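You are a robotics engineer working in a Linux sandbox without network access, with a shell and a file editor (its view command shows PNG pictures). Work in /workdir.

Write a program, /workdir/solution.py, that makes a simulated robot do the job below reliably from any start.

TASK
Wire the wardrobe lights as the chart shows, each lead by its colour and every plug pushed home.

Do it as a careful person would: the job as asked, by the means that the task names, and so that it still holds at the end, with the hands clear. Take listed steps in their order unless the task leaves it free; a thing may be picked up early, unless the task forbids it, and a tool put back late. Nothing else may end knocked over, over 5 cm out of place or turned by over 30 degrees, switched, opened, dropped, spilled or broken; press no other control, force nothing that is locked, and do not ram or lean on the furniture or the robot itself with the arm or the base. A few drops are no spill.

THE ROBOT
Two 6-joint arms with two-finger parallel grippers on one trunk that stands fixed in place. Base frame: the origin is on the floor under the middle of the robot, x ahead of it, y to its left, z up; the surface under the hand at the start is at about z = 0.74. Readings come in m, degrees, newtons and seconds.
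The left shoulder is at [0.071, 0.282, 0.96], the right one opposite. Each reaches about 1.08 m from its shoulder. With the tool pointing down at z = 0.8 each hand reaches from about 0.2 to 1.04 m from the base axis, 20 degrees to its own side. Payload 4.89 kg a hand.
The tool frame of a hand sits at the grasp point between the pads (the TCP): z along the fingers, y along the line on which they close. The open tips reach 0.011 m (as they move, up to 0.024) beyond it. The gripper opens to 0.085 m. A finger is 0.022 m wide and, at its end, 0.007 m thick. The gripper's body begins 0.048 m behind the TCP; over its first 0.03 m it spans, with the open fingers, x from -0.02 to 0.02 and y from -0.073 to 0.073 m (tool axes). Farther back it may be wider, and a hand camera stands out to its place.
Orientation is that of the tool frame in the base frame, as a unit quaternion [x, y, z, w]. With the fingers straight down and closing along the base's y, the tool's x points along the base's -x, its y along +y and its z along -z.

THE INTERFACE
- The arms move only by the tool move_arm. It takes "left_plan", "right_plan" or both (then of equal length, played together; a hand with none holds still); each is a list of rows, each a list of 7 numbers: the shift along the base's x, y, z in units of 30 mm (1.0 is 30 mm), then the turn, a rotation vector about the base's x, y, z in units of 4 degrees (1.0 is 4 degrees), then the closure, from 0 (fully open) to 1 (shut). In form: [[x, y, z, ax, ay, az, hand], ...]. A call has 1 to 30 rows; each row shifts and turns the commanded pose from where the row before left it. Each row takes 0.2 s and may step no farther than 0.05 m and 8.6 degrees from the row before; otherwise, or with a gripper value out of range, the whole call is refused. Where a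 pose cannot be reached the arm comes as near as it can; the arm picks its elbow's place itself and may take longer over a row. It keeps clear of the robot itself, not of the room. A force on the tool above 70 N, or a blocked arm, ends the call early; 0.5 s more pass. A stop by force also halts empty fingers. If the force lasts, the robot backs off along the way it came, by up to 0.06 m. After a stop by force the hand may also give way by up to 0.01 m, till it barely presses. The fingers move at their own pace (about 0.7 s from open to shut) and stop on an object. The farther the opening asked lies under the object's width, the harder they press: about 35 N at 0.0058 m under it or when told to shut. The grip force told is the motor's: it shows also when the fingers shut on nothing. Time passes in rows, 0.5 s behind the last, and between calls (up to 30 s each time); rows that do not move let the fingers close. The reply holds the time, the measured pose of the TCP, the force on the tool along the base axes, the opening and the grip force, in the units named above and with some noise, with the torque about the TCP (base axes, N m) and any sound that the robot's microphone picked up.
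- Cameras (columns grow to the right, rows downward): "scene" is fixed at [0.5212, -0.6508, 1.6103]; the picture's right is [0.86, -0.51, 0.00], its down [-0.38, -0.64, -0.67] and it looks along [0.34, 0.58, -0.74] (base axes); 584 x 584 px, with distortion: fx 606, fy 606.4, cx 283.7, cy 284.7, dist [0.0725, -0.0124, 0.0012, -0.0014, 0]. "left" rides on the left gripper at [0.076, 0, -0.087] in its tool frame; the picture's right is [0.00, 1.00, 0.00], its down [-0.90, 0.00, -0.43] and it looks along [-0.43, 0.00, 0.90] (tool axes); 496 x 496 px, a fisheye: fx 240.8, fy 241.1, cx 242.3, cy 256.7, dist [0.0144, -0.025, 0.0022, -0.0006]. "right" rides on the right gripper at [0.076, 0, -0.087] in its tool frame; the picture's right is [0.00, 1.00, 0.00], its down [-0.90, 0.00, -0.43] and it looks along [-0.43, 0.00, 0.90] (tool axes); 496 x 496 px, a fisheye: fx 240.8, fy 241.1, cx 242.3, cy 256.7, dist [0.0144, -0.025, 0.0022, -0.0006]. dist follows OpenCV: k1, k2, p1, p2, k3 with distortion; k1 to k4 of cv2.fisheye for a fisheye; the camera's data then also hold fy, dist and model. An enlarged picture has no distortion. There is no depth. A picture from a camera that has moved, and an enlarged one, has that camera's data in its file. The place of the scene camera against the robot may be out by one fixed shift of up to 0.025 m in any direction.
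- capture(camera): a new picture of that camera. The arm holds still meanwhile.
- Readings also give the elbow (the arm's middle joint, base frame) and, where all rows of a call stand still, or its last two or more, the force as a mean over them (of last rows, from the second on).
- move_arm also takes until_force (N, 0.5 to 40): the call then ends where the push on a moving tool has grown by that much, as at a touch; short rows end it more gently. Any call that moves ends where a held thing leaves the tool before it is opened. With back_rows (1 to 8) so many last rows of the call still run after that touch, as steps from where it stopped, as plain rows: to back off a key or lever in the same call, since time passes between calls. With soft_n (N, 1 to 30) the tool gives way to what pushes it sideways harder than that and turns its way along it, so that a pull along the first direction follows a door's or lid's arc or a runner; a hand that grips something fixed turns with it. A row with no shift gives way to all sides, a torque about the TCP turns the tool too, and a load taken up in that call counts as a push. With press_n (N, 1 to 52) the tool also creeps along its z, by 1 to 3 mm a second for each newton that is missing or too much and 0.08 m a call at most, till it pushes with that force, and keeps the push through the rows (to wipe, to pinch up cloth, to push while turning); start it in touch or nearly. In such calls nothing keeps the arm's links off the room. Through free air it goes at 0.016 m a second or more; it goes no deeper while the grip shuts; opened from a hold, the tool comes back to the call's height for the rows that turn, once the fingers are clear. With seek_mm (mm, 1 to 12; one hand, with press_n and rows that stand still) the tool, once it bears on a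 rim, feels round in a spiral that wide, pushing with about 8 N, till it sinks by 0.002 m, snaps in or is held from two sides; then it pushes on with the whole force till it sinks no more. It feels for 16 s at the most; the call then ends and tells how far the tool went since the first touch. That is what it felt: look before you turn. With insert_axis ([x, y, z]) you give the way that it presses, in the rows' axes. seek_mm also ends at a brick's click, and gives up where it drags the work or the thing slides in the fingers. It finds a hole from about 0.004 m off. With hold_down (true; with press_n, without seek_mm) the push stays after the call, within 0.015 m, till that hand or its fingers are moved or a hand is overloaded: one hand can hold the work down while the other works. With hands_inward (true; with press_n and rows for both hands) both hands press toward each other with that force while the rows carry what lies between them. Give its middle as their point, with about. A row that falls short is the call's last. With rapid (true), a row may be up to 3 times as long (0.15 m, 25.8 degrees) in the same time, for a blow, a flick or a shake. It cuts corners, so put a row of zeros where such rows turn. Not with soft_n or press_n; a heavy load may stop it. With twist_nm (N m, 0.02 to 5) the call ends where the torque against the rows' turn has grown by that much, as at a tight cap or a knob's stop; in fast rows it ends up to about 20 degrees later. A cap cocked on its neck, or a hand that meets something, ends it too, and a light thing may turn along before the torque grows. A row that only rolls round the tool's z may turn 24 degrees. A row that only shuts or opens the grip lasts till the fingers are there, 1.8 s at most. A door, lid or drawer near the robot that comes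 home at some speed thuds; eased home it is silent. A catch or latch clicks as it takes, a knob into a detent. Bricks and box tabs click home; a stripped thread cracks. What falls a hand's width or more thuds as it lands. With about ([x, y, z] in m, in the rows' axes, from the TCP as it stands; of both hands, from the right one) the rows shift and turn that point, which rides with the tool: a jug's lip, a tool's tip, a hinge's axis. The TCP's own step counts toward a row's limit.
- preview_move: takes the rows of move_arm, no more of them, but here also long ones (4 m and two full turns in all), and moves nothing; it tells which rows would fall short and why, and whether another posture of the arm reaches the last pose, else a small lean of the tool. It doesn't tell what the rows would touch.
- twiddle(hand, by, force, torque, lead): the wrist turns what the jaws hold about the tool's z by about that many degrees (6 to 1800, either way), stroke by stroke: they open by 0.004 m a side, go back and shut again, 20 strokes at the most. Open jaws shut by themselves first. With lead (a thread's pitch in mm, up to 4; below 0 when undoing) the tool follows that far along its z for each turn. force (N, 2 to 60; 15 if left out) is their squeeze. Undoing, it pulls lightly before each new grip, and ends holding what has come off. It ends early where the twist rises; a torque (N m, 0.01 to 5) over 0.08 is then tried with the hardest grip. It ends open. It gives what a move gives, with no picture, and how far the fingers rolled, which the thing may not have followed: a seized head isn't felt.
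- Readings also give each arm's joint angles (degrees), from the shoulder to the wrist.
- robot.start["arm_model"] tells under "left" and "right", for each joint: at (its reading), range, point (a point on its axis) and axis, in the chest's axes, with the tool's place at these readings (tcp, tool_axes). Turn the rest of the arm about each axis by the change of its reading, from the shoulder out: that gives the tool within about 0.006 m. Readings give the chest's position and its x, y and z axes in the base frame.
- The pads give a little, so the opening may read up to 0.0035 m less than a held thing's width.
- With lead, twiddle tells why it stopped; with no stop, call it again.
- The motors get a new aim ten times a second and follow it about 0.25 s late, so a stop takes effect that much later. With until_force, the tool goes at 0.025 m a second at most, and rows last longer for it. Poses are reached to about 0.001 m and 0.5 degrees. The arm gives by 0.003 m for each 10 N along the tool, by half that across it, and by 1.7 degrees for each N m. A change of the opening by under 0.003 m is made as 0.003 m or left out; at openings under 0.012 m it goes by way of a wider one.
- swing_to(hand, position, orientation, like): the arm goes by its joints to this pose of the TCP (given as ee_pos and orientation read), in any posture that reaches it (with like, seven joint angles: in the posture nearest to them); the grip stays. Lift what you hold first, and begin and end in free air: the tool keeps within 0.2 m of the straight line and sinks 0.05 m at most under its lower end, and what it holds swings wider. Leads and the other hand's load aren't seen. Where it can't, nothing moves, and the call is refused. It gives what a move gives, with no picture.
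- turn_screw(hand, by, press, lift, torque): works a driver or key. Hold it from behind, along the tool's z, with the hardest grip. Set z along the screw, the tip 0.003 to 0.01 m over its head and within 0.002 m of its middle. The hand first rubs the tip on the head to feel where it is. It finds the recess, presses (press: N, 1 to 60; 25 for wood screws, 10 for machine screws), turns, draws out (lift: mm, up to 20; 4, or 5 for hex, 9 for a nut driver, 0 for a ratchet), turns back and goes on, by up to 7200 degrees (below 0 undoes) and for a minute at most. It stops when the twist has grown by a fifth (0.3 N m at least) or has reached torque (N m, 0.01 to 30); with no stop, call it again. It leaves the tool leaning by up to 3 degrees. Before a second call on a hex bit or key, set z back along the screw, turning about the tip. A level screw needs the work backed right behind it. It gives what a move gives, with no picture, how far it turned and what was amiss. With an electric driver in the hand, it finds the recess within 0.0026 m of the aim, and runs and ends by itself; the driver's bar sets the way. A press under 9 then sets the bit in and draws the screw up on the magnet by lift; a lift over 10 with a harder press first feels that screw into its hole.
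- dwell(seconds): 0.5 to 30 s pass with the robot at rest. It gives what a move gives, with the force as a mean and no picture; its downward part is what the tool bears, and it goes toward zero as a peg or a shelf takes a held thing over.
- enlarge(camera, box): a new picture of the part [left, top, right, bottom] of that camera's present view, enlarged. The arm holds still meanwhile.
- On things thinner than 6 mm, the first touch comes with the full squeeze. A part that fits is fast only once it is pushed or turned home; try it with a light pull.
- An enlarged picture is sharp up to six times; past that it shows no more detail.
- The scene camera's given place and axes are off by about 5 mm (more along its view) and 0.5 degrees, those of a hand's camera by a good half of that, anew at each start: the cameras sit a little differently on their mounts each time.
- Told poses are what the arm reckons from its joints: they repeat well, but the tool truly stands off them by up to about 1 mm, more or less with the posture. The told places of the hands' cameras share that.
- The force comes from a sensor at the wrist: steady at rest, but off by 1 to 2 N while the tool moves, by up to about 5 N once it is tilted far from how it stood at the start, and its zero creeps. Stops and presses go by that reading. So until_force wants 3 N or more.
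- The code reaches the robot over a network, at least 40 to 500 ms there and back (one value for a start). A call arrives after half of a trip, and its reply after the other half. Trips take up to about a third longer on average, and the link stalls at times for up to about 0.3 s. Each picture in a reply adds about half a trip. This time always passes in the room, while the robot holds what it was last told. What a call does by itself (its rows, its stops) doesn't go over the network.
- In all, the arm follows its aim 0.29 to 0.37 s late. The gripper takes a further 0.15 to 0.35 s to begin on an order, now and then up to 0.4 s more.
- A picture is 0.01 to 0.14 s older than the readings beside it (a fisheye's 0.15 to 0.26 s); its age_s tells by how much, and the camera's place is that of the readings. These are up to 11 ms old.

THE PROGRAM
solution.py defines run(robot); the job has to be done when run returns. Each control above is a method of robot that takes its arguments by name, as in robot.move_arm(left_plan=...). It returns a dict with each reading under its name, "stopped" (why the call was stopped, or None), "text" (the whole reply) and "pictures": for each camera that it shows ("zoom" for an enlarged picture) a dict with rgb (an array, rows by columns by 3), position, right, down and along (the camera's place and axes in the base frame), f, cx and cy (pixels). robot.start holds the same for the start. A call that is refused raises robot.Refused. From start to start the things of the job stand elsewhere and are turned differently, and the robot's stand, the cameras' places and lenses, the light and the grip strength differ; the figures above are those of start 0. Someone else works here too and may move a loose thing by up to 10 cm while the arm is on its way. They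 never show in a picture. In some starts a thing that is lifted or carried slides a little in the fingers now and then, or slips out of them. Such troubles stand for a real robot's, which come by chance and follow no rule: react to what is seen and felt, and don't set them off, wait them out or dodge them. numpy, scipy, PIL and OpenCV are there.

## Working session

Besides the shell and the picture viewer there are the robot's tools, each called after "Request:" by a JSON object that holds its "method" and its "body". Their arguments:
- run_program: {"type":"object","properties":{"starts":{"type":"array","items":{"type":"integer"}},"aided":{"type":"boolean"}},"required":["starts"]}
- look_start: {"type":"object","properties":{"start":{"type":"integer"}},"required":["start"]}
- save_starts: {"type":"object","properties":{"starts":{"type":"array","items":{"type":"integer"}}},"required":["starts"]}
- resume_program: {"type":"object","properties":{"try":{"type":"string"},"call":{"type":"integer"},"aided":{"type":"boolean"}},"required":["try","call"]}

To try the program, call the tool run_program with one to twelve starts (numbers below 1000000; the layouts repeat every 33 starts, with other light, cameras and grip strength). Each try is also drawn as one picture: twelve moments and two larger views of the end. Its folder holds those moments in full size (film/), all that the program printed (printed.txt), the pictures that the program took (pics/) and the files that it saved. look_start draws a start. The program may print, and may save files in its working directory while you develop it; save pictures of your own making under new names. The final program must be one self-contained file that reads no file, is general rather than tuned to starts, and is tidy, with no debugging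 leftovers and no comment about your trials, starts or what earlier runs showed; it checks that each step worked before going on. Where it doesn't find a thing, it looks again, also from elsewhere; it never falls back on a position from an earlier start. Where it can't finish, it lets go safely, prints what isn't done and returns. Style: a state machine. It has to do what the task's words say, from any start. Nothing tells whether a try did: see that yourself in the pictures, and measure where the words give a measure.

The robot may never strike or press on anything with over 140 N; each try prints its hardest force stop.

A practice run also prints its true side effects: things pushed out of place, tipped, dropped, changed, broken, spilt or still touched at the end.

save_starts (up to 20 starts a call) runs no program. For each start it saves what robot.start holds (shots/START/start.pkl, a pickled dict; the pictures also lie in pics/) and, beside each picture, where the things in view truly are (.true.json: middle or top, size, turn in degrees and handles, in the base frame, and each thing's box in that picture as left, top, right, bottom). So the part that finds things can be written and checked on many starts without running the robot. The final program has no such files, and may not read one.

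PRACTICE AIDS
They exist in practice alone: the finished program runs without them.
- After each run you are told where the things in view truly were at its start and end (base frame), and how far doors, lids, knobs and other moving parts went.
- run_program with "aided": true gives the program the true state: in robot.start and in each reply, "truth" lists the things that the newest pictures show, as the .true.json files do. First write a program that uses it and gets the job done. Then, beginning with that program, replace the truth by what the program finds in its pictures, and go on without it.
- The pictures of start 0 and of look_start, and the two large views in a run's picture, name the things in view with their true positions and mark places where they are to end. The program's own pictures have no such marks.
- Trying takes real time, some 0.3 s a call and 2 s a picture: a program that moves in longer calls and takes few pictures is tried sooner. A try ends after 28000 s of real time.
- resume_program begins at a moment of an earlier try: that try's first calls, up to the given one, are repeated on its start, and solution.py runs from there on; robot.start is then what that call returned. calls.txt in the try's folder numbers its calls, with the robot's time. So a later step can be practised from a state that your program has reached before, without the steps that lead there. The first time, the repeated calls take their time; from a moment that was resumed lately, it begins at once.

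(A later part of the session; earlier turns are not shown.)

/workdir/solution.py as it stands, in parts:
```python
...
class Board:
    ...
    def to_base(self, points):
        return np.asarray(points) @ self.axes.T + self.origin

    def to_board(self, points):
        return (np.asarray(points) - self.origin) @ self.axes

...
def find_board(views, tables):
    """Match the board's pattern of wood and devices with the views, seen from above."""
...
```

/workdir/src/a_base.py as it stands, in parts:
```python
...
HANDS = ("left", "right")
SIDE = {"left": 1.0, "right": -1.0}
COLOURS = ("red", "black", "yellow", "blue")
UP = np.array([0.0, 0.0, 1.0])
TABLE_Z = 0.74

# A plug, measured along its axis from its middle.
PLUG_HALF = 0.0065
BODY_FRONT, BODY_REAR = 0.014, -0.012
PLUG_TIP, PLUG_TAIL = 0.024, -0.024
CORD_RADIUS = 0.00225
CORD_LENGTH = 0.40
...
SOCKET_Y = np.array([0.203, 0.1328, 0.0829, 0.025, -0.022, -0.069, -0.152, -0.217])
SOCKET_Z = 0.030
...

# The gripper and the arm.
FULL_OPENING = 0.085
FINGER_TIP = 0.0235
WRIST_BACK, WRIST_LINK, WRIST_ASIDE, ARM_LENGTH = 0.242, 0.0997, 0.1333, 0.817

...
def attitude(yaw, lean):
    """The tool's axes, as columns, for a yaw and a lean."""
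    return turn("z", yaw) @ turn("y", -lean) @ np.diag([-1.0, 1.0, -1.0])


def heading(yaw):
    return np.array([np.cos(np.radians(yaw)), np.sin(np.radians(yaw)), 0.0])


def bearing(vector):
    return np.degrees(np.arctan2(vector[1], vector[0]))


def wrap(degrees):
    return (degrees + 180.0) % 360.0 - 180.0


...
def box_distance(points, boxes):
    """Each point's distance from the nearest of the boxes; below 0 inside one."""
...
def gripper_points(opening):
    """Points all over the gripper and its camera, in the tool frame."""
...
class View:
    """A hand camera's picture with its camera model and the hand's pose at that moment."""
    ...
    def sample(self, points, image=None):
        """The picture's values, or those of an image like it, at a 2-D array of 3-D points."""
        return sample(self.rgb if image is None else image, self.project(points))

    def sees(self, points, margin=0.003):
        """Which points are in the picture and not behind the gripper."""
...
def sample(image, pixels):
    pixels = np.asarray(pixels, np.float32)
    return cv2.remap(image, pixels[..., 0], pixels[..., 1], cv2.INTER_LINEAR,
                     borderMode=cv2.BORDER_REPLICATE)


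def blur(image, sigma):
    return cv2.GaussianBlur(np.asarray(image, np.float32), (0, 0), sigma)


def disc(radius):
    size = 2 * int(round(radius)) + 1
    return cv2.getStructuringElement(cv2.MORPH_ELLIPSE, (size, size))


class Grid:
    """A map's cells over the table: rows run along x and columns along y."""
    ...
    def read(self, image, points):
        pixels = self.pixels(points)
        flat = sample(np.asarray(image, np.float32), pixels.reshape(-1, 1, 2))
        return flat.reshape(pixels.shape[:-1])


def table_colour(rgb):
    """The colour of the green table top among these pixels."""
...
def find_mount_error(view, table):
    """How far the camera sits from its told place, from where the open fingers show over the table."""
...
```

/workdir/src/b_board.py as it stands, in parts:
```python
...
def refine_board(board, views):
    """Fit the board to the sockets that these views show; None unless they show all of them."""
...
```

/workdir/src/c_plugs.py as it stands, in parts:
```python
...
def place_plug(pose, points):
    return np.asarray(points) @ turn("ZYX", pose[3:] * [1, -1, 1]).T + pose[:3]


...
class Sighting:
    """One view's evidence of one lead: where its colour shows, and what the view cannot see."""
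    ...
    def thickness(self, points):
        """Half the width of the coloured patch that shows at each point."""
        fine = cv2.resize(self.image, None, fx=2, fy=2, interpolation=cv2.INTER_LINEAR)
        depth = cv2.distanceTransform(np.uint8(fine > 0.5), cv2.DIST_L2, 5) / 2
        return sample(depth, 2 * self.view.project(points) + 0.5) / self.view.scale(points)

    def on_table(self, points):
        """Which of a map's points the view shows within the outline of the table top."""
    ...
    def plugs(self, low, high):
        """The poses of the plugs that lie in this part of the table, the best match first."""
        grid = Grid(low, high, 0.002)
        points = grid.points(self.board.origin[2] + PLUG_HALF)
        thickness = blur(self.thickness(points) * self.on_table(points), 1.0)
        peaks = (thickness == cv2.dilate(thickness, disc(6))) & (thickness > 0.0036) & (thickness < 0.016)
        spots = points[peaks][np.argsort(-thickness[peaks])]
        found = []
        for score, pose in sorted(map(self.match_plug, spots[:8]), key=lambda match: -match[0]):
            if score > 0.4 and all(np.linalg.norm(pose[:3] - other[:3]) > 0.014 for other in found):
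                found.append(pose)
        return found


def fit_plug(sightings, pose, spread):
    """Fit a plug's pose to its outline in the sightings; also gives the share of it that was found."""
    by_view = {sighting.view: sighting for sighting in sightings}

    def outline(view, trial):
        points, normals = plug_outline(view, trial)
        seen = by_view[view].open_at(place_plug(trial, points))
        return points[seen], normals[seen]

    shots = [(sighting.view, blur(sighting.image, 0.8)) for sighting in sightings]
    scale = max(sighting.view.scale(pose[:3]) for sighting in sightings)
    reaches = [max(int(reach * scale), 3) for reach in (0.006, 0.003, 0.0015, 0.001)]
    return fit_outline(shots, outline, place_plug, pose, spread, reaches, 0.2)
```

```bash
cd /workdir && python3 - <<'EOF'
s=open('src/c_plugs.py').read()
s=s.replace('''def fit_plug(sightings''','''def fit_plug(sightings''')
s=s.replace('''        return found


def fit_plug''','''        return found

    def cord(self, low, high, seed):
        """Points of the cord in this part of the table: place, way along it from the seed, and yaw.

        The yaw runs along the cord towards the seed.
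        """
        grid = Grid(low, high, 0.002)
        points = grid.points(self.board.origin[2] + CORD_RADIUS)
        colour = self.view.sample(points, self.image) * self.on_table(points)
        joined = cv2.dilate(np.uint8(colour > 0.3), disc(4)) > 0
        apart = np.linalg.norm(points[..., :2] - seed[:2], axis=-1)
        way = np.where(joined & (apart <= apart[joined].min(initial=1.0) + 0.004), apart, np.inf)
        start = way.min()
        for count in range(1, int(1.2 * CORD_LENGTH / grid.cell)):
            kernel = disc(1) if count % 2 else np.ones((3, 3), np.uint8)
            grown = (cv2.dilate(np.uint8(way < np.inf), kernel) > 0) & joined & (way == np.inf)
            way[grown] = start + count * grid.cell
        along_x, along_y = np.gradient(blur(colour, 1.0))
        xx, xy, yy = (blur(a * b, 4.0) for a, b in ((along_x, along_x), (along_x, along_y), (along_y, along_y)))
        straight = np.hypot(xx - yy, 2 * xy) > 0.7 * (xx + yy)
        middle = (colour > 0.3) & (blur(colour, 1.0) > 0.85 * cv2.dilate(blur(colour, 1.0), disc(2)))
        thin = cv2.dilate(np.float32(self.thickness(points)), disc(5)) < 0.0042
        chosen = middle & straight & thin & (way < np.inf)
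        yaws = np.degrees(0.5 * np.arctan2(2 * xy, xx - yy))[chosen] + 90
        steps = 0.008 * np.array([heading(yaw) for yaw in yaws]).reshape(-1, 3)
        points, capped = points[chosen], np.minimum(way, 1.0)
        if len(points):
            yaws += 180 * (grid.read(capped, points + steps) > grid.read(capped, points - steps))
        return points, way[chosen], wrap(yaws)


def fit_plug''')
open('src/c_plugs.py','w').write(s)
EOF
cat > src/d_arm.py <<'EOF'
# ---------------------------------------------------------------- the arms

STILL = (np.zeros(3), np.zeros(3))


class Arm:
    """One arm with its gripper and its camera."""

    def __init__(self, robot, hand):
        self.robot, self.hand, self.side = robot, hand, SIDE[hand]
        self.shoulder = np.add(robot.start["arm_model"][hand]["point"][0], robot.start["chest position"])
        self.mount_error, self.table = np.zeros(3), None
        self.closure, self.yaw = 0.0, 0.0
        self.note(robot.start)

    def note(self, reply):
        """Keep this arm's readings from a reply."""
        self.tcp = np.array(reply[f"{self.hand}_ee_pos"])
        self.axes = Rotation.from_quat(reply[f"{self.hand}_orientation"]).as_matrix()
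        self.yaw = self.wrist_yaw(self.tcp, bearing(self.axes[:, 1]) - 90)
        self.lean = np.degrees(np.arctan2(-self.axes[2, 0], -self.axes[2, 2]))
        self.opening = reply[f"{self.hand}_grip_width"]
        self.force = np.array(reply[f"{self.hand}_wrist_force"])
        self.stopped = reply["stopped"]
        self.heard = " ".join(line for line in reply["text"].splitlines() if line.startswith("heard"))

    def wrist_yaw(self, tcp, yaw):
        """The yaw, give or take full turns, that lies within the wrist's range at this place."""
        middle = bearing(tcp - self.shoulder)
        return middle + wrap(yaw - middle)

    def reaches(self, tcp, yaw, lean):
        fingers = attitude(yaw, lean)[:, 2]
        wrist = tcp - WRIST_BACK * fingers - self.shoulder
        pointing = np.array([fingers @ heading(bearing(wrist)), fingers[2]])
        link = WRIST_LINK * pointing[::-1] * [-1, 1] / np.linalg.norm(pointing)
        out = np.sqrt(max(wrist[:2] @ wrist[:2] - WRIST_ASIDE ** 2, 0.0))
        stretch = np.hypot(out - link[0], wrist[2] - link[1])
        return 0.25 < stretch < ARM_LENGTH - 0.012 and abs(wrap(yaw - bearing(wrist))) < 155

    def play(self, steps, **options):
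        """Run (shift, turn) steps as rows, in as many calls as they take; True unless stopped."""
        rows = [[*map(float, np.divide(shift, 0.03)), *map(float, np.divide(spin, 4.0)), self.closure]
                for shift, spin in steps]
        for first in range(0, len(rows), 30):
            self.note(self.robot.move_arm(**{f"{self.hand}_plan": rows[first:first + 30]}, **options))
            if self.stopped:
                return False
        return True

    def go(self, *targets, yaw=None, lean=None, step=0.04, **options):
        """Go straight from target to target, turning evenly on the way; True on arrival."""
        yaw = self.yaw if yaw is None else self.wrist_yaw(targets[-1], yaw)
        lean = self.lean if lean is None else lean
        corners = np.array([self.tcp, *targets])
        lengths = np.linalg.norm(np.diff(corners, axis=0), axis=1) + 1e-6
        sweep = np.hypot(yaw - self.yaw, lean - self.lean)
        steps, axes, done = [], self.axes, 0.0
        for shift, length in zip(np.diff(corners, axis=0), lengths):
            count = int(max(length / step, sweep * length / lengths.sum() / 7)) + 1
            for _ in range(count):
                done += length / count / lengths.sum()
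                aim = attitude(self.yaw + done * (yaw - self.yaw), self.lean + done * (lean - self.lean))
                spin = Rotation.from_matrix(aim @ axes.T).as_rotvec(degrees=True)
                spin *= min(1.0, 8.5 / (np.linalg.norm(spin) + 1e-9))
                steps.append((shift / count, spin))
                axes = Rotation.from_rotvec(spin, degrees=True).as_matrix() @ axes
        return self.play(steps + [STILL] * 2, **options) and np.linalg.norm(self.tcp - targets[-1]) < 0.004

    def travel(self, target, yaw, lean):
        """Go to a pose by a way that leads over everything on the board."""
        if self.tcp[2] < TRAVEL_Z - 0.005:
            self.go(raised(self.tcp, TRAVEL_Z))
        over = raised(target, TRAVEL_Z)
        return self.go(over, yaw=yaw, lean=lean) and (over[2] == target[2] or self.go(target, step=0.02))

    def nudge(self, shift):
        """Shift the commanded pose, whatever load the tool is under."""
        count = int(np.linalg.norm(shift) / 0.0021) + 1
        return self.play([(np.asarray(shift) / count, np.zeros(3))] * count + [STILL] * 2)

    def set_opening(self, opening):
        closure = float(np.clip(1 - opening / FULL_OPENING, 0, 1))
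        if closure != self.closure:
            self.closure = closure
            self.play([STILL])

    def look(self, box=None):
        """The hand camera's whole picture, or a box of it enlarged."""
        if box is None:
            picture = self.robot.capture(camera=self.hand)["pictures"][self.hand]
        else:
            picture = self.robot.enlarge(camera=self.hand, box=[int(edge) for edge in box])["pictures"]["zoom"]
        return View(picture, self.tcp, self.axes, self.opening, self.mount_error)

    def look_at(self, point, radius):
        """An enlarged picture of what lies within the radius of a point."""
        lens = self.robot.start["pictures"][self.hand]
        ray = CAMERA_AXES @ ((point - self.tcp) @ self.axes - CAMERA_PLACE)
        aside, size = np.hypot(*ray[:2]) + 1e-9, np.array(lens["rgb"].shape[1::-1])
        middle = [lens["cx"], lens["cy"]] + lens["f"] * np.arctan2(aside, ray[2]) * ray[:2] / aside
        half = int(np.clip(lens["f"] * radius / np.linalg.norm(ray), 45, 125))
        middle = np.clip(middle, half, size - half).round()
        return self.look([*(middle - half), *(middle + half)])


def raised(point, z):
    return np.array([point[0], point[1], max(point[2], z)])


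EOF
python3 - <<'EOF'
s=open('/workdir/src/a_base.py').read()
s=s.replace('''WRIST_BACK, WRIST_LINK''','''CAMERA_PLACE = np.array([0.076, 0.0, -0.087])
CAMERA_AXES = np.array([[0.0, 1.0, 0.0], [-0.903, 0.0, -0.43], [-0.43, 0.0, 0.903]])
WRIST_BACK, WRIST_LINK''')
s=s.replace('''TABLE_Z = 0.74
''','''TABLE_Z = 0.74
TRAVEL_Z = TABLE_Z + 0.11
''')
s=s.replace('''
# The gripper and the arm.''','''CHART_ROOM = ((0.25, -0.15, 0.0), (0.55, 0.345, 0.29))

# The gripper and the arm.''')
open('/workdir/src/a_base.py','w').write(s)
EOF
cat > /workdir/src/e_job.py <<'EOF'
# ---------------------------------------------------------------- the job

GRASP_OPENING = 0.024
CARRY_HEIGHT = 0.08
STANDOFF = 0.012
GUARD_FORCE = 8.0
ARM_STIFFNESS = 2800.0
TRIES_PER_SOCKET = 9
LYING = (0.004, 0.004, 0.0002, 8.0, 0.3, 1.0)
PROPPED = (0.004, 0.004, 0.004, 8.0, 6.0, 3.0)


class State(Enum):
    SURVEY = auto()
    CALIBRATE = auto()
    READ_CHART = auto()
    CHOOSE = auto()
    SEARCH = auto()
    INSPECT = auto()
    FETCH = auto()
    GRASP = auto()
    CARRY = auto()
    INSERT = auto()
    PUT_DOWN = auto()
    CONFIRM = auto()
    REVIEW = auto()
    FINISH = auto()
    DONE = auto()


class Wiring:
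    """The state machine: each state is a method that returns the next state."""

    def __init__(self, robot):
        self.arms = {hand: Arm(robot, hand) for hand in HANDS}
        self.arm = self.arms["left"]
        self.board = self.chart = None
        self.order = []
        self.seated = set()
        self.tries = [0] * len(SOCKET_Y)
        self.reviews = 0
        self.socket = self.colour = None
        self.spotted, self.awkward = [], None
        self.plug = self.sighting = None
        self.held_at = self.held_lean = None

    def run(self):
        state = State.SURVEY
        while state is not State.DONE:
            state = getattr(self, state.name.lower())()

    # ------------------------------------------------------------ helpers

    def use(self, hand):
        """Work with this hand, with the other one out of its way."""
        for arm in self.arms.values():
            if arm.hand != hand:
                self.park(arm)
        self.arm = self.arms[hand]

    @staticmethod
    def park(arm):
        place = np.array([0.45, 0.5 * arm.side, 1.05])
        if np.linalg.norm(arm.tcp - place) > 0.02:
            arm.travel(place, 0, 20)

    def seated_boxes(self):
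        return [((-0.045, SOCKET_Y[k] - 0.009, SOCKET_Z - 0.009), (0.0, SOCKET_Y[k] + 0.009, SOCKET_Z + 0.009))
                for k in self.seated]

    def sight(self, view, near):
        return Sighting(view, self.arm.table, self.colour, self.board, self.board.boxes + self.seated_boxes(), near)

    def is_free(self, tcp, yaw, lean, opening):
        """Whether the hand reaches this pose and touches neither the board, a seated plug nor the chart."""
        if not self.arm.reaches(tcp, yaw, lean):
            return False
        points = self.board.to_board(gripper_points(opening) @ attitude(yaw, lean).T + tcp)
        return box_distance(points, self.board.boxes + self.seated_boxes() + [CHART_ROOM]).min() > 0.002

    def pinch_pose(self, point, yaw, depth, leans):
        """The TCP and lean at which the pads reach this depth below the point, or None."""
        for lean in leans:
            slope = np.radians(lean)
            along = FINGER_TIP - (depth - PAD_HALF * abs(np.sin(slope))) / np.cos(slope)
            tcp = point - along * attitude(yaw, lean)[:, 2]
            if self.is_free(tcp, yaw, lean, GRASP_OPENING) and self.arm.reaches(tcp + CARRY_HEIGHT * UP, yaw, lean):
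                return tcp, lean
        return None

    def grasp_pose(self, plug):
        leans = [np.clip(lean + plug[4], -10, 35) for lean in (18, 24, 12, 30, 6)]
        return self.pinch_pose(place_plug(plug, (-0.003, 0, 0)), plug[3], 0.005, leans)

    def look_down_on(self, point, radius):
        """Bring the camera as nearly above the point as the arm and the chart allow, and look."""
        for back, lean in product(np.arange(0.0, 0.4, 0.02), (0, 12, 24)):
            yaw = np.clip(bearing(point - self.arm.shoulder), -30, 30)
            tcp = point + 0.21 * UP - back * heading(yaw) - attitude(yaw, lean) @ CAMERA_PLACE
            if np.degrees(np.arctan2(back, 0.21)) < lean + 22 and self.is_free(tcp, yaw, lean, GRASP_OPENING):
                self.arm.travel(tcp, yaw, lean)
                return self.sight(self.arm.look_at(point, radius), point)
        return None

    def mate(self):
        """The socket that holds the other end of the lead at hand, or None."""
        return next((k for k in self.seated if self.chart[k] == self.colour and k != self.socket), None)

    def let_go(self):
        self.arm.set_opening(GRASP_OPENING)
        self.arm.go(raised(self.arm.tcp, TRAVEL_Z), step=0.02)

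    # ------------------------------------------------------------ getting to know the scene

    def survey(self):
        """Find the board, and take the leads in the order in which they lie from the robot."""
        for ahead, aside in ((0.70, 0.27), (0.62, 0.22), (0.76, 0.33)):
            views = []
            for arm in self.arms.values():
                arm.travel(np.array([ahead, aside * arm.side, 1.02]), 0, 25)
                views.append(arm.look())
                points = Grid((0.6, -0.45), (1.1, 0.45), 0.005).points(TABLE_Z)
                arm.table = table_colour(views[-1].sample(points)[views[-1].sees(points)])
            score, board = find_board(views, [arm.table for arm in self.arms.values()])
            if score > 0.15:
                self.board = board
                self.order = sorted(COLOURS, key=lambda colour: self.nearest_plug(views, colour))
                return State.CALIBRATE
        print("The board is not to be seen.")
        return State.FINISH

    def nearest_plug(self, views, colour):
        distances = [np.inf]
        for arm, view in zip(self.arms.values(), views):
            sighting = Sighting(view, arm.table, colour, self.board, self.board.boxes, self.board.origin)
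            distances += [plug[0] for plug in sighting.plugs(*self.table_part(arm.side))]
        return min(distances)

    def table_part(self, side):
        """The corners of the table's half on this side."""
        corners = self.board.origin + np.array([[-0.30, -0.12 * side, 0.0], [0.35, 0.75 * side, 0.0]])
        return corners.min(0), corners.max(0)

    def calibrate(self):
        """Measure where each camera sits on its hand, then fit the board to its sockets."""
        for back in (0.0, 0.02, -0.02):
            views = []
            for arm in self.arms.values():
                self.use(arm.hand)
                arm.mount_error = np.zeros(3)
                for aside in (0.0, 0.06, -0.06):
                    arm.travel(self.board.to_base([-0.16 + back, aside, 0.11]), 0, 5)
                    error, share = find_mount_error(arm.look([142, 220, 342, 420]), arm.table)
                    if share > 0.75:
                        arm.mount_error = error
                        break
                for aside in (0.05, 0.17):
                    arm.travel(self.board.to_base([-0.06 - back, aside * arm.side, 0.13]), 0, 25)
                    views.append(arm.look([117, 131, 367, 381]))
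            board = refine_board(self.board, views)
            if board is not None and all(arm.mount_error.any() for arm in self.arms.values()):
                self.board = board
                return State.READ_CHART
        print("The sockets could not be located.")
        return State.FINISH

    def read_chart(self):
        for ahead, aside in ((0.0, 0.08), (-0.06, 0.0), (0.04, 0.12), (-0.12, 0.08)):
            self.arm.travel(self.board.to_base([ahead, aside, 0.27]), 0, 55)
            self.chart = read_chart(self.arm.look([122, 110, 362, 350]))
            if self.chart is not None:
                self.arm.go(self.arm.tcp - 0.08 * self.board.ahead, lean=20)
                return State.CHOOSE
        print("The chart could not be read.")
        return State.FINISH

    # ------------------------------------------------------------ getting hold of a plug

    def choose(self):
        """Take the next empty socket: of a lead's two, first the one farther from its hand."""
        for colour in self.order:
            sockets = [k for k, wanted in enumerate(self.chart) if wanted == colour]
            hand = "left" if SOCKET_Y[sockets].mean() > 0 else "right"
            for socket in sorted(sockets, key=lambda k: SIDE[hand] * SOCKET_Y[k]):
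                if socket not in self.seated and self.tries[socket] < TRIES_PER_SOCKET:
                    self.socket, self.colour = socket, colour
                    self.tries[socket] += 1
                    self.use(hand)
                    self.arm.set_opening(GRASP_OPENING)
                    return State.SEARCH
        return State.REVIEW

    def search(self):
        """Look over the hand's side of the table for loose plugs of the lead."""
        arm, self.awkward = self.arm, None
        for ahead, aside, lean in ((-0.08, 0.30, 22), (0.08, 0.42, 15), (-0.12, 0.10, 8), (-0.12, 0.30, 8)):
            arm.travel(self.board.to_base([ahead, aside * arm.side, 0.28]), 0, lean)
            self.sighting = self.sight(arm.look(), self.board.to_base([ahead, aside * arm.side, 0.0]))
            plugs = self.sighting.plugs(*self.table_part(arm.side))[:2]
            if plugs:
                self.spotted = sorted(plugs, key=lambda plug: (self.grasp_pose(plug) is None, arm.side * plug[1]))
                return State.INSPECT
        return State.FETCH

    def inspect(self):
        """Look at the spotted plugs from close by, until there is one that the hand can take."""
        while self.spotted:
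            point = self.spotted.pop(0)[:3]
            sighting = self.look_down_on(point, 0.09)
            plugs = sighting.plugs(point - 0.12, point + 0.12) if sighting else []
            if not plugs:
                continue
            nearest = min(plugs, key=lambda plug: np.linalg.norm(plug[:3] - point))
            plug, share = fit_plug([sighting], nearest, LYING)
            if share > 0.45 and self.grasp_pose(plug) is not None and self.tries[self.socket] % 3:
                self.plug, self.sighting = plug, sighting
                return State.GRASP
            if share > 0.45 and self.awkward is None:
                self.awkward, self.sighting = plug, sighting
        return State.CHOOSE if self.awkward is None and self.tries[self.socket] % 3 else State.FETCH

    def fetch(self):
        """Draw a plug that can't be seen or taken into the open by its cord."""
        arm, mate = self.arm, self.mate()
        anchor = None if mate is None else self.board.socket(mate) + 1.6 * PLUG_TAIL * self.board.ahead
        if self.awkward is not None:
            seed, wanted = self.awkward[:3], 0.055
        elif anchor is not None:
            seed, wanted = anchor, CORD_LENGTH - 0.05
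        else:
            seed, wanted = self.board.to_base([0.3, 0.3 * arm.side, 0.0]), 0.0
        grip = self.cord_grip(self.sighting, seed, wanted)
        if grip is None:
            return State.CHOOSE
        point, way, towards, yaw, tcp, lean = grip
        if not arm.travel(tcp + 0.035 * UP, yaw, lean):
            return State.CHOOSE
        points, _, _ = self.sight(arm.look_at(point, 0.05), point).cord(point - 0.05, point + 0.05, point)
        offset = min(points - point, key=np.linalg.norm, default=UP)
        if np.linalg.norm(offset) > 0.012 or not self.is_free(tcp + offset, yaw, lean, GRASP_OPENING):
            return State.CHOOSE
        arm.go(tcp + offset + 0.02 * UP)
        arm.go(tcp + offset, step=0.005, until_force=GUARD_FORCE)
        arm.set_opening(0.0)
        places = self.board.to_base([(-0.10, aside * arm.side, 0.0) for aside in np.arange(0.34, 0.0, -0.02)])
        if anchor is not None:
            slack = 0.85 * (CORD_LENGTH - way if self.awkward is not None else way)
            places = [place for place in places if np.linalg.norm((place - anchor)[:2]) < slack] or places[-1:]
        place = max(places, key=lambda place: min(np.linalg.norm((place - point)[:2]), 0.08))
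        swing = wrap(25 * arm.side - towards) if self.awkward is not None else 0.0
        height = arm.tcp[2] + 0.04
        if arm.go(raised(arm.tcp, height), until_force=GUARD_FORCE):
            arm.go(*self.way_round(raised(place, height), True), yaw=np.clip(arm.yaw + swing, -120, 120),
                   until_force=GUARD_FORCE)
        arm.go(arm.tcp - 0.035 * UP, until_force=GUARD_FORCE)
        self.let_go()
        return State.CHOOSE

    def cord_grip(self, sighting, seed, wanted):
        """Of the places where the hand can pinch the cord, the one nearest the wanted way from the seed."""
        points, ways, yaws = sighting.cord(*self.table_part(self.arm.side), seed)
        for k in np.argsort(np.abs(ways - wanted))[::3]:
            yaw = min(yaws[k], wrap(yaws[k] + 180), key=abs)
            pose = self.pinch_pose(points[k], yaw, CORD_RADIUS - 0.0005, (8, 20, 30))
            if pose is not None:
                return points[k], ways[k], yaws[k], yaw, *pose
        return None

    def grasp(self):
        """Look again from just above the plug, then take it."""
        arm = self.arm
        tcp, lean = self.grasp_pose(self.plug)
        if not arm.travel(tcp + 0.04 * UP, self.plug[3], lean):
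            return State.CHOOSE
        sightings = [self.sighting, self.sight(arm.look_at(self.plug[:3], 0.04), self.plug[:3])]
        plug, share = fit_plug(sightings, self.plug, PROPPED)
        if plug[2] - self.board.origin[2] < PLUG_HALF + 0.002 and abs(plug[4]) < 5:
            plug, share = fit_plug(sightings, self.plug, LYING)
        pose = self.grasp_pose(plug)
        if pose is None or fit_plug(sightings[1:], plug, np.multiply(LYING, 0.2))[1] < 0.4:
            return State.CHOOSE
        tcp, lean = pose
        arm.go(tcp + 0.02 * UP, yaw=plug[3], lean=lean)
        if arm.go(tcp, step=0.005, until_force=GUARD_FORCE):
            arm.set_opening(0.0)
            if self.holds_plug():
                self.plug = plug
                self.held_at = (plug[:3] - arm.tcp) @ arm.axes * [1, 0, 1]
                self.held_lean = arm.lean - plug[4]
                return State.CARRY
        self.let_go()
        return State.CHOOSE

    def holds_plug(self):
        return 2 * PLUG_HALF - 0.0035 < self.arm.opening < 2 * PLUG_HALF + 0.0015

    # ------------------------------------------------------------ plugging in

    def way_round(self, target, trailing):
        """The corners of a level way to a target in front of the board, round the board's end."""
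        ahead, aside, height = self.board.to_board(self.arm.tcp)
        corners = []
        if ahead > -0.04 and trailing and 0.2 < abs(aside) < 0.31:
            aside = np.copysign(0.31, aside)
            corners.append((ahead, aside, height))
        if ahead > -0.07:
            corners.append((-0.09, aside, height))
        return [*map(self.board.to_base, corners), target]

    def tcp_for_tip(self, tip):
        """Where the TCP is when the held plug lies level with its tip at this point."""
        return tip - PLUG_TIP * self.board.ahead - attitude(self.board.yaw, self.held_lean) @ self.held_at

    def carry(self):
        """Bring the plug before its socket, giving up where the cord holds it back."""
        arm = self.arm
        before = self.tcp_for_tip(self.board.socket(self.socket) - STANDOFF * self.board.ahead)
        height = arm.tcp[2] + CARRY_HEIGHT
        above = raised(before - 0.015 * self.board.ahead, height)
        arrived = (arm.go(raised(arm.tcp, height), until_force=GUARD_FORCE)
                   and arm.go(*self.way_round(above, self.mate() is None), yaw=self.board.yaw,
                              lean=self.held_lean, until_force=GUARD_FORCE)
                   and arm.go(before, until_force=GUARD_FORCE))
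        return State.INSERT if arrived and self.holds_plug() else State.PUT_DOWN

    def insert(self):
        """Aim the plug by eye, and push it home; where it meets the rim, try beside that spot."""
        arm, board = self.arm, self.board
        socket = board.socket(self.socket)
        view = arm.look_at(socket - STANDOFF * board.ahead, 0.035)
        mouth = find_socket(view, board, socket, 0.004)
        mouth = socket if mouth is None else mouth
        for aside, up in ((0, 0), (0, 1), (0, -1), (1, 0), (-1, 0), (0, 2), (0, -2)):
            aim = mouth + 0.0018 * (aside * board.left + up * UP)
            arm.go(self.tcp_for_tip(aim - 0.004 * board.ahead), yaw=board.yaw, lean=self.held_lean, step=0.004)
            if self.push():
                self.let_go()
                return State.CONFIRM
            arm.go(self.tcp_for_tip(aim - 0.006 * board.ahead), step=0.004)
        return State.PUT_DOWN

    def push(self):
        """Push ahead in small steps and ease off again; True if the plug went home."""
        arm, ahead = self.arm, self.board.ahead
        unloaded, touch, home = arm.force, None, False
        for _ in range(22):
            moved = arm.nudge(0.002 * ahead)
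            load, depth = (unloaded - arm.force) @ ahead, arm.tcp @ ahead
            touch = depth if touch is None and load > 2.5 else touch
            entered = touch is not None and depth - touch > 0.0015
            home = "snap" in arm.heard
            if home or not moved or load > (45 if entered else 22):
                break
        arm.nudge(-max(load, 0.0) / ARM_STIFFNESS * ahead)
        return home

    def put_down(self):
        """Lay the plug on the table, to take it afresh."""
        arm = self.arm
        if self.holds_plug():
            ahead, aside, _ = self.board.to_board(arm.tcp)
            if ahead < 0 and abs(aside) < 0.3:
                arm.go(arm.tcp - max(ahead + 0.10, 0.0) * self.board.ahead, until_force=GUARD_FORCE)
            drop = (arm.tcp + arm.axes @ self.held_at - self.board.origin)[2] - PLUG_HALF - 0.002
            arm.go(arm.tcp - drop * UP, until_force=GUARD_FORCE)
        self.let_go()
        return State.CHOOSE

    # ------------------------------------------------------------ checking

    def gap_at(self, socket):
        """How far the plug at this socket stands out from home; None if there is no plug."""
        self.colour = self.chart[socket]
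        self.seated.discard(socket)
        home = np.array([*(self.board.socket(socket) - BODY_FRONT * self.board.ahead), self.board.yaw, 0.0, 0.0])
        sighting = self.look_down_on(home[:3] - 0.02 * self.board.ahead, 0.06)
        plug, share = fit_plug([sighting], home, (0.004, 0.001, 0.0002, 1.0, 0.5, 8.0))
        return (home - plug)[:3] @ self.board.ahead if share > 0.4 else None

    def confirm(self):
        gap = self.gap_at(self.socket)
        self.seated.add(self.socket)
        return State.CHOOSE

    def review(self):
        return State.FINISH

    def finish(self):
        for arm in self.arms.values():
            self.park(arm)
        empty = [k + 1 for k in range(len(SOCKET_Y)) if k not in self.seated]
        print(f"Not done: no plug is home in sockets {empty}, counted from the left." if empty
              else "All eight plugs are home.")
        return State.DONE


def run(robot):
    Wiring(robot).run()
EOF
cd /workdir && sed -i 's/^FINGER_TIP = 0.0235$/FINGER_TIP, PAD_HALF = 0.0235, 0.0095/' src/a_base.py
cat > my/devlog.py <<'EOF'


# ---- development log (not part of the program)
import pickle as _pk
np.set_printoptions(precision=1,suppress=True,linewidth=200)
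_L=open('log.txt','w');_S={'state':'','n':0,'job':None,'clock':0,'truth':None,'calls':0}
def _log(*a): print(*a,file=_L,flush=True)
def _plugs(tr,colour=None):
    if not tr: return []
    th=tr['things'] if isinstance(tr,dict) else tr
    return [t for t in th if 'plug' in t['name'] and (colour is None or t['name'].startswith(colour))]
class _Rob:
    def __init__(s,r): s.r=r;s.start=r.start;s.Refused=r.Refused
    def __getattr__(s,n):
        f=getattr(s.r,n)
        def g(**k):
            rep=f(**k);_S['calls']+=1;_S['clock']=rep.get('clock',0)
            if n in('capture','enlarge'): _S['truth']=rep.get('truth')
            if rep.get('stopped'): _log('    STOP',rep['stopped'])
            h=[l for l in rep['text'].splitlines() if l.startswith('heard') or 'short' in l or 'reach' in l]
            if h: _log('    TEXT',h)
            return rep
        return g
_look=Arm.look
def _logged(self,box=None):
    v=_look(self,box);_S['n']+=1;j=_S['job']
    d=dict(v.__dict__);d['rgb']=v.rgb.astype(np.uint8);d['hand']=self.hand;d['mount_error']=self.mount_error;d['table']=self.table
    d['truth']=_S['truth'];d['board']=j.board and (j.board.origin,j.board.yaw);d['colour']=j.colour;d['socket']=j.socket;d['seated']=set(j.seated)
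    d['held']=(j.held_at,j.held_lean)
    _pk.dump(d,open(f"v{_S['n']:03d}_{_S['state']}.pkl",'wb'));v.n=_S['n'];_log('    view',v.n)
    if _S['state']=='insert' and _S['truth']:
        c=self.tcp+self.axes@j.held_at;T=_plugs(_S['truth'],j.colour)
        if T:
            t=min(T,key=lambda t:np.linalg.norm(t['centre']-c));_log('    INHAND true-est',(t['centre']-c)*1000,t['yaw']+90,t['tilt'])
    return v
Arm.look=_logged
def _wrapstate(name):
    f=getattr(Wiring,name)
    def g(self):
        _S['state']=name;_S['job']=self
        if name!='choose': _log(f"{name} {self.colour} s{self.socket} try{self.tries[self.socket] if self.socket is not None else ''} t={_S['clock']:.0f} call={_S['calls']}")
        r=f(self)
        if name=='calibrate': _log('    board',self.board.origin*1000,round(self.board.yaw,2),[a.mount_error*1000 for a in self.arms.values()],self.order)
        if name=='search': _log('    spotted',[np.r_[self.board.to_board(p[:3])[:2]*1000,p[3]] for p in self.spotted])
        if name in('grasp','carry'): _log('    w',self.arm.opening,'at',self.board.to_board(self.arm.tcp)*1000,round(self.arm.yaw),round(self.arm.lean),self.arm.force)
        return r
    setattr(Wiring,name,g)
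for _s in State:
    if _s is not State.DONE: _wrapstate(_s.name.lower())
_fit=fit_plug
def fit_plug(ss,pose,spread):
    p,sh=_fit(ss,pose,spread);j=_S['job'];T=_plugs(_S['truth'],j.colour);e=''
    if T:
        t=min(T,key=lambda t:np.linalg.norm(t['centre']-p[:3]));e=f"err {(p[:3]-t['centre'])*1000} {wrap(p[3]-t['yaw']-90):.0f} tilt {t['tilt']}"
    _log('    fit',len(ss),j.board.to_board(p[:3])*1000,p[3:],round(sh,2),e);return p,sh
_fs=find_socket
def find_socket(view,board,expected,reach):
    m=_fs(view,board,expected,reach)
    if _S['state']=='insert': _log('    mouth',None if m is None else (m-expected)*1000)
    return m
_push=Wiring.push;_nudge=Arm.nudge
def _n2(self,shift):
    r=_nudge(self,shift);j=_S['job']
    if _S.get('trace') is not None:
        tip=j.board.to_board(self.tcp+self.axes@j.held_at)[0]+PLUG_TIP
        _S['trace'].append(f"{tip*1000:.1f}:{(_S['f0']-self.force)[0]:.0f}"+('!' if self.heard else ''))
    return r
Arm.nudge=_n2
def _p2(self,*a):
    _S['trace']=[];_S['f0']=self.arm.force;r=_push(self,*a);_log('    push',r,' '.join(_S['trace']),self.arm.force-_S['f0']);_S['trace']=None;return r
Wiring.push=_p2
_run=run
def run(robot): _run(_Rob(robot))
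EOF
cat > my/build.sh <<'EOF'
#!/bin/bash
cd /workdir
if [ "$1" = final ]; then cat src/[a-e]_*.py > solution.py; else cat src/[a-e]_*.py my/devlog.py > solution.py; fi
python3 -c "import ast;ast.parse(open('/workdir/solution.py').read())" && (python3 -m pyflakes solution.py 2>/dev/null; wc -l solution.py)
EOF
chmod +x my/build.sh; my/build.sh
```

```text
1196 solution.py
```

Request:
{"method": "run_program", "body": {"starts": [0], "aided": true}}

```text
start 0: the program ran to its end; ended at 640 s after 309 calls; force stops 0; side effects: none; picture: runs/008_start0/film.png
truly, at the start (base frame, m): red lead middle [0.796, 0.483, 0.743]; red plug middle [0.888, 0.577, 0.746], turned -78.0 degrees; red plug middle [0.919, 0.437, 0.746], turned -78.0 degrees; black lead middle [0.668, 0.406, 0.743]; black plug middle [0.787, 0.463, 0.747], turned -98.0 degrees; black plug middle [0.768, 0.32, 0.746], turned -98.0 degrees; yellow lead middle [0.592, -0.195, 0.741]; yellow plug middle [0.717, -0.152, 0.746], turned -104.0 degrees; yellow plug middle [0.682, -0.292, 0.746], turned -104.0 degrees; blue lead middle [0.871, -0.404, 0.743]; blue plug middle [0.951, -0.3, 0.746], turned -71.0 degrees; blue plug middle [0.999, -0.436, 0.746], turned -71.0 degrees
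truly, at the end (base frame, m): red lead middle [0.684, 0.218, 0.754]; red plug middle [0.795, 0.255, 0.77], turned -90.0 degrees; red plug middle [0.796, 0.185, 0.77], turned -90.0 degrees; black lead middle [0.685, 0.107, 0.753]; black plug middle [0.795, 0.135, 0.77], turned -90.0 degrees; black plug middle [0.795, 0.077, 0.77], turned -90.0 degrees; yellow lead middle [0.69, -0.067, 0.753]; yellow plug middle [0.795, 0.03, 0.77], turned -90.0 degrees; yellow plug middle [0.795, -0.165, 0.77], turned -90.0 degrees; blue lead middle [0.684, -0.059, 0.753]; blue plug middle [0.795, -0.017, 0.77], turned -90.0 degrees; blue plug middle [0.795, -0.1, 0.769], turned -90.0 degrees
All eight plugs are home.
```

```bash
cd /workdir && wc -l src/*.py && cat runs/008_start0/log.txt | grep -v "^    view" | cut -c1-220
```

```text
  315 src/a_base.py
  148 src/b_board.py
  152 src/c_plugs.py
  110 src/d_arm.py
  398 src/e_job.py
 1123 total
survey None sNone try t=0 call=0
calibrate None sNone try t=0 call=4
    board [808.5  51.9 739.4] 0.05 [array([ 2.7, -2.7,  1.5]), array([ 0.9, -2.2, -0.2])] ['yellow', 'black', 'red', 'blue']
read_chart None sNone try t=0 call=18
search yellow s4 try1 t=38 call=22
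    spotted [array([ -94.2, -205.9,  -10. ]), array([-128.3, -345.9,  -20. ])]
inspect yellow s4 try1 t=0 call=24
    fit 1 [ -93.4 -204.2    6.5] [-14.   0.  -0.] 1.0 err [-1.7 -0.4 -0.2] 0 tilt 90
grasp yellow s4 try1 t=0 call=26
    fit 2 [ -93.1 -203.6    6.2] [-14.   -4.2   1.2] 0.8 err [-1.4  0.2 -0.5] 0 tilt 90
    fit 2 [ -93.4 -203.7    6.3] [-14.3  -0.1   0.1] 0.79 err [-1.7  0.1 -0.3] -0 tilt 90
    fit 1 [ -92.5 -203.7    6.3] [-14.1  -0.1   0.1] 0.76 err [-0.8  0.1 -0.3] -0 tilt 90
    w 0.0128 at [-102.2 -201.6   27. ] -15 18 [ 0.  -1.2  0.5]
carry yellow s4 try1 t=55 call=32
    w 0.0128 at [-44.9 -22.5  50.2] 0 18 [ 0.1 -0.7  0.2]
insert yellow s4 try1 t=72 call=35
    INHAND true-est [1.4 0.6 1.1] 0.0 90
    mouth [-0.   0.5  0.3]
    TEXT ['heard: snap']
    push True -2.7:0 -0.4:-0 1.0:3 1.5:6 3.3:8 3.8:13 4.7:15 5.2:20 8.4:17! 8.5:-2 [ 2.5 -1.3 -2.3]
confirm yellow s4 try1 t=93 call=49
    fit 1 [-14.8 -22.4  29.9] [-0.1  0.  -0.3] 0.99 err [-1.2 -0.5 -0.7] -0 tilt 90
search yellow s7 try1 t=0 call=51
    spotted [array([-126.3, -317.9,  -70. ])]
inspect yellow s7 try1 t=0 call=53
    fit 1 [-124.4 -319.2    6.5] [-65.8   0.   -0. ] 1.0 err [-1.6 -0.4 -0.2] 0 tilt 90
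grasp yellow s7 try1 t=0 call=55
    fit 2 [-124.  -319.     5.8] [-65.8  -4.    0.6] 0.81 err [-1.2 -0.2 -0.8] 0 tilt 90
    fit 2 [-123.9 -319.2    5.3] [-66.  -0.  -0.] 0.78 err [-1.1 -0.4 -1.4] 0 tilt 90
    fit 1 [-123.7 -319.4    5.3] [-65.9  -0.   -0. ] 0.87 err [-0.9 -0.6 -1.4] 0 tilt 90
    w 0.0128 at [-127.7 -309.8   26.9] -66 18 [ 0.  -0.7  2.7]
carry yellow s7 try1 t=114 call=61
    w 0.0128 at [ -46.  -216.5   51.3] 0 18 [-0.3 -0.9  0.5]
insert yellow s7 try1 t=128 call=64
    INHAND true-est [ 0.2 -0.3  2. ] 0.0 90
    mouth [-0.   0.7  0.5]
    TEXT ['heard: snap']
    push True -2.0:0 0.2:0 2.2:1 2.9:4 4.4:5 4.7:8 6.1:11 7.6:13 10.0:13! 10.0:-2 [ 2.3 -0.5 -6. ]
confirm yellow s7 try1 t=150 call=78
    fit 1 [ -14.8 -217.3   29.9] [ 0.  -0.  -0.1] 0.95 err [-1.  -0.5 -0.7] 0 tilt 90
search black s3 try1 t=158 call=82
    spotted [array([-43.8, 268. , -10. ]), array([-23.6, 410. , -10. ])]
inspect black s3 try1 t=0 call=84
    fit 1 [-41.2 267.5   6.5] [-7.5  0.   0.1] 1.0 err [-0.9 -0.6 -0.2] 1 tilt 90
grasp black s3 try1 t=0 call=86
    fit 2 [-40.5 267.6   4.6] [-7.7  1.4 -0.3] 0.88 err [-0.2 -0.5 -2.1] 0 tilt 90
    fit 2 [-40.6 267.6   5. ] [-7.6 -0.1 -0. ] 0.88 err [-0.3 -0.5 -1.6] 0 tilt 90
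    fit 1 [-40.3 267.7   5. ] [-7.5 -0.1 -0. ] 0.76 err [-0.  -0.4 -1.6] 0 tilt 90
    w 0.0128 at [-50.7 268.8  26.8] -8 18 [-0.8 -0.8  2.6]
carry black s3 try1 t=174 call=92
    w 0.0131 at [-46.3  24.8  52.1] 0 18 [ 0.1  0.1 -0.1]
insert black s3 try1 t=195 call=95
    INHAND true-est [0.7 0.3 2.3] 0.0 90
    mouth [ 0.  -0.2  0.2]
    TEXT ['heard: snap']
    push True -1.5:-0 -0.2:0 1.9:1 2.7:5 4.4:5 5.4:8 6.5:11 8.7:11 10.0:11! 10.0:1 [-0.7 -0.8 -5.8]
confirm black s3 try1 t=217 call=109
    fit 1 [-14.2  24.8  29.9] [ 0.5 -0.  -0.5] 0.96 err [-0.7 -0.3 -0.7] 0 tilt 90
search black s2 try1 t=0 call=111
    spotted [array([-29.7, 362. ,  60. ])]
inspect black s2 try1 t=0 call=113
    fit 1 [-28.9 362.9   6.5] [64.2  0.  -0.3] 0.59 err [-1.7 -1.2 -2.1] 2 tilt 90
grasp black s2 try1 t=0 call=115
    fit 2 [-27.6 363.    6. ] [ 62.2  -0.  -11. ] 0.79 err [-0.4 -1.1 -2.7] 0 tilt 90
    fit 2 [-27.7 362.7   6.4] [ 62.    0.  -10.5] 0.8 err [-0.6 -1.5 -2.2] 0 tilt 90
    fit 1 [-27.4 363.3   6.4] [ 62.    0.  -10.5] 0.71 err [-0.2 -0.9 -2.2] 0 tilt 90
    STOP stopped in row 6 (left hand): the force on the tool changed by as much as was asked; the commanded pose now lies on the row's line, as far along as the tool got
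    w 0.0239 at [-32.7 354.  110.2] 62 18 [ 0.9 -0.5 -1.2]
search black s2 try2 t=237 call=121
    spotted [array([-29.7, 360. ,  60. ])]
inspect black s2 try2 t=0 call=123
    fit 1 [-28.5 363.    6.5] [64.3  0.  -0.2] 0.69 err [-1.3 -1.2 -2.1] 1 tilt 90
grasp black s2 try2 t=0 call=125
    fit 2 [-27.5 363.3   5.2] [63.   0.2 -8.9] 0.75 err [-0.3 -0.8 -3.4] -0 tilt 90
    fit 2 [-27.8 362.7   6.4] [62.8  0.  -7.6] 0.79 err [-0.6 -1.4 -2.2] -0 tilt 90
    fit 1 [-27.6 362.8   6.4] [63.1  0.  -7.7] 0.62 err [-0.4 -1.4 -2.2] 0 tilt 90
    STOP stopped in row 6 (left hand): the force on the tool changed by as much as was asked; the commanded pose now lies on the row's line, as far along as the tool got
    w 0.0239 at [-31.8 353.8 110.3] 63 18 [ 1.  -0.6 -1.1]
search black s2 try3 t=255 call=131
    spotted [array([-29.7, 362. ,  60. ])]
inspect black s2 try3 t=0 call=133
    fit 1 [-28.6 363.1   6.5] [64.   0.  -0.2] 0.77 err [-1.4 -1.  -2.1] 1 tilt 90
fetch black s2 try3 t=0 call=135
search black s2 try4 t=287 call=146
    spotted [array([-39.8, 250. ,  30. ])]
inspect black s2 try4 t=0 call=148
    fit 1 [-39.8 249.2   6.5] [27.7  0.  -0. ] 1.0 err [-1.5 -0.9 -0.2] -0 tilt 90
grasp black s2 try4 t=0 call=150
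    fit 2 [-39.  249.6   4.3] [27.5  3.7 -0.7] 0.89 err [-0.7 -0.6 -2.4] -0 tilt 90
    fit 2 [-39.3 249.5   5.3] [27.6  0.  -0.1] 0.9 err [-1.  -0.7 -1.3] -0 tilt 90
    fit 1 [-39.  249.6   5.3] [27.6  0.  -0.1] 0.83 err [-0.7 -0.5 -1.3] -0 tilt 90
    w 0.0128 at [-47.8 245.   26.9] 28 18 [-0.2  0.1  3.2]
carry black s2 try4 t=303 call=156
    w 0.0131 at [-45.4  82.8  52. ] 0 18 [ 0.7 -0.3 -0.2]
insert black s2 try4 t=320 call=159
    INHAND true-est [0.4 0.4 2.2] 1.0 90
    mouth [-0.   0.2  0.3]
    TEXT ['heard: snap']
    push True -2.4:0 0.2:-0 1.3:1 2.4:3 4.2:4 4.9:8 6.3:11 8.6:11 9.8:11! 9.9:0 [-0.4 -0.1 -3.2]
confirm black s2 try4 t=341 call=173
    fit 1 [-13.9  83.1  30. ] [ 0.2 -0.   0.7] 0.98 err [-0.5 -0.  -0.7] 0 tilt 90
search red s1 try1 t=0 call=175
    spotted [array([106.3, 381.9,  20. ]), array([ 74.5, 521.9,  20. ])]
inspect red s1 try1 t=0 call=177
    fit 1 [108.3 382.3   6.5] [21.8  0.   0. ] 1.0 err [-1.6 -1.7 -0.1] -0 tilt 90
grasp red s1 try1 t=0 call=179
    fit 2 [110.  383.2   4.3] [22.1 -2.6  0.2] 0.94 err [ 0.1 -0.8 -2.3] 0 tilt 90
    fit 2 [110.3 383.3   4. ] [21.9 -0.1 -0.1] 0.95 err [ 0.5 -0.7 -2.6] -0 tilt 90
    fit 1 [110.4 383.4   4. ] [21.9 -0.1 -0.1] 0.91 err [ 0.6 -0.7 -2.6] -0 tilt 90
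    w 0.0128 at [101.4 380.   26.7] 22 18 [-0.1 -0.3  3.5]
carry red s1 try1 t=361 call=185
    w 0.0128 at [-45.6 132.8  52.7] 0 18 [ 0.4 -0.6 -0.4]
insert red s1 try1 t=388 call=188
    INHAND true-est [-0.2  0.3  3.6] 0.0 90
    mouth [-0.   0.   0.3]
    TEXT ['heard: snap']
    push True -2.0:0 -0.0:0 2.5:0 2.8:4 3.6:8 4.4:10 6.0:12 6.5:15 7.0:20 7.7:24 11.6:18! 11.8:0 [-0.4 -0.6 -5.8]
confirm red s1 try1 t=413 call=204
    fit 1 [-12.9 132.9  30. ] [-0.1 -0.   0.1] 0.96 err [-0.5 -0.2 -0.7] -0 tilt 90
search red s0 try1 t=0 call=206
    spotted [array([-21.6, 402. ,  40. ])]
inspect red s0 try1 t=0 call=208
    fit 1 [-18.9 404.2   6.5] [42.1  0.  -0. ] 1.0 err [-0.7 -1.  -0.2] 0 tilt 90
grasp red s0 try1 t=0 call=210
    fit 2 [-17.9 404.6   4.6] [42.1 -3.9 -0.2] 0.91 err [ 0.2 -0.5 -2.1] 0 tilt 90
    fit 2 [-17.6 404.9   4.5] [42.1 -0.1  0. ] 0.89 err [ 0.5 -0.2 -2.2] 0 tilt 90
    fit 1 [-17.5 405.    4.5] [42.  -0.1  0. ] 0.89 err [ 0.7 -0.1 -2.2] 0 tilt 90
    STOP stopped in row 7 (left hand): the force on the tool changed by as much as was asked; the commanded pose now lies on the row's line, as far along as the tool got
    w 0.0239 at [-25.2 398.3 110.1] 42 18 [ 0.8 -0.6 -1.2]
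search red s0 try2 t=433 call=216
    spotted [array([-21.6, 402. ,  40. ])]
inspect red s0 try2 t=0 call=218
    fit 1 [-19.  404.4   6.5] [42.1  0.  -0. ] 1.0 err [-0.9 -0.7 -0.2] 0 tilt 90
grasp red s0 try2 t=0 call=220
    fit 2 [-17.4 405.1   4.3] [42.1 -4.5 -0.4] 0.9 err [ 0.7 -0.  -2.4] 0 tilt 90
    fit 2 [-17.7 404.9   4.6] [42.2 -0.   0. ] 0.91 err [ 0.5 -0.2 -2. ] 0 tilt 90
    fit 1 [-17.5 405.    4.6] [42.1 -0.1  0. ] 0.87 err [ 0.7 -0.1 -2. ] 0 tilt 90
    w 0.0131 at [-25.1 398.8  26.6] 42 18 [ 0.3 -0.5  3.4]
carry red s0 try2 t=449 call=226
    w 0.0131 at [-45.4 202.6  52. ] 0 18 [ 0.4 -0.3 -0.3]
insert red s0 try2 t=469 call=229
    INHAND true-est [0.5 0.4 2.6] 0.0 90
    mouth [ 0.  -0.1  0.6]
    TEXT ['heard: snap']
    push True -2.6:-0 -0.4:0 1.2:0 2.4:4 3.2:7 3.9:10 5.3:10 5.9:15 6.6:19 10.4:14! 10.5:0 [-0.3 -0.2 -5.8]
confirm red s0 try2 t=493 call=244
    fit 1 [-13.3 202.5  29.9] [ 0.2 -0.  -1.1] 0.96 err [ 0.1 -0.6 -0.7] 0 tilt 90
search blue s5 try1 t=499 call=247
    spotted [array([ 139.7, -354.1,   20. ]), array([ 189.6, -490.2,   10. ])]
inspect blue s5 try1 t=0 call=249
    fit 1 [ 140.7 -352.9    6.5] [19.3  0.   0. ] 1.0 err [-1.4 -0.8 -0.2] 0 tilt 90
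grasp blue s5 try1 t=0 call=251
    fit 2 [ 144.1 -350.6    3.2] [19.6 -4.2  0.2] 0.89 err [ 1.9  1.4 -3.4] 1 tilt 90
    fit 2 [ 144.3 -350.5    3.1] [19.4 -0.  -0.1] 0.89 err [ 2.1  1.5 -3.5] 0 tilt 90
    fit 1 [ 144.3 -350.5    3.1] [19.4 -0.  -0.1] 0.93 err [ 2.2  1.5 -3.6] 0 tilt 90
    w 0.0128 at [ 135.4 -353.9   27.1] 19 18 [0.7 0.5 6.3]
carry blue s5 try1 t=516 call=257
    w 0.0128 at [-45.6 -68.9  54.3] 0 18 [ 0.1 -0.6  0.3]
insert blue s5 try1 t=546 call=260
    INHAND true-est [-2.4  0.   4.4] 0.0 90
    mouth [-0.   0.3  0.4]
    TEXT ['heard: snap']
    push True -1.3:0 0.2:0 2.5:0 4.3:2 4.2:7 5.2:8 8.0:6 9.0:9 11.1:8 12.6:8! 12.7:3 [-3.2  0.  -5.3]
confirm blue s5 try1 t=569 call=275
    fit 1 [-14.5 -69.3  30. ] [ 0.  -0.   1.5] 0.96 err [-0.9 -0.5 -0.7] 0 tilt 90
search blue s6 try1 t=0 call=277
    spotted [array([ -14.3, -340. ,  -40. ])]
inspect blue s6 try1 t=0 call=279
    fit 1 [ -12.6 -340.3    6.4] [-41.3   0.   -0.1] 1.0 err [-1.8  0.6 -0.2] -0 tilt 90
grasp blue s6 try1 t=0 call=281
    fit 2 [ -12.1 -340.2    5.9] [-41.2  -5.9   1.7] 0.82 err [-1.2  0.6 -0.7] -0 tilt 90
    fit 1 [ -12.1 -340.1    5.9] [-41.2  -5.9   1.7] 0.6 err [-1.3  0.8 -0.7] -0 tilt 90
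    w 0.0131 at [ -18.  -335.2   26.4] -41 12 [ 0.  -0.7  1.1]
carry blue s6 try1 t=589 call=287
    w 0.0128 at [ -45.9 -151.4   50. ] 0 18 [-0.4 -0.8  0.5]
insert blue s6 try1 t=608 call=290
    INHAND true-est [ 1.3 -0.5  1.2] 0.0 96
    mouth [-0.   0.5  0.5]
    TEXT ['heard: snap']
    push True -1.9:0 0.4:0 1.0:4 1.9:8 3.0:10 4.6:10 5.0:15 5.8:19 6.3:22 7.8:23 9.7:26! 9.7:-3 [ 3.  -0.2 -4.6]
confirm blue s6 try1 t=633 call=306
    fit 1 [ -14.3 -152.3   30. ] [0.1 0.  2. ] 0.96 err [-0.7 -0.4  0.3] 0 tilt 94
review blue s6 try1 t=0 call=308
finish blue s6 try1 t=0 call=308
```

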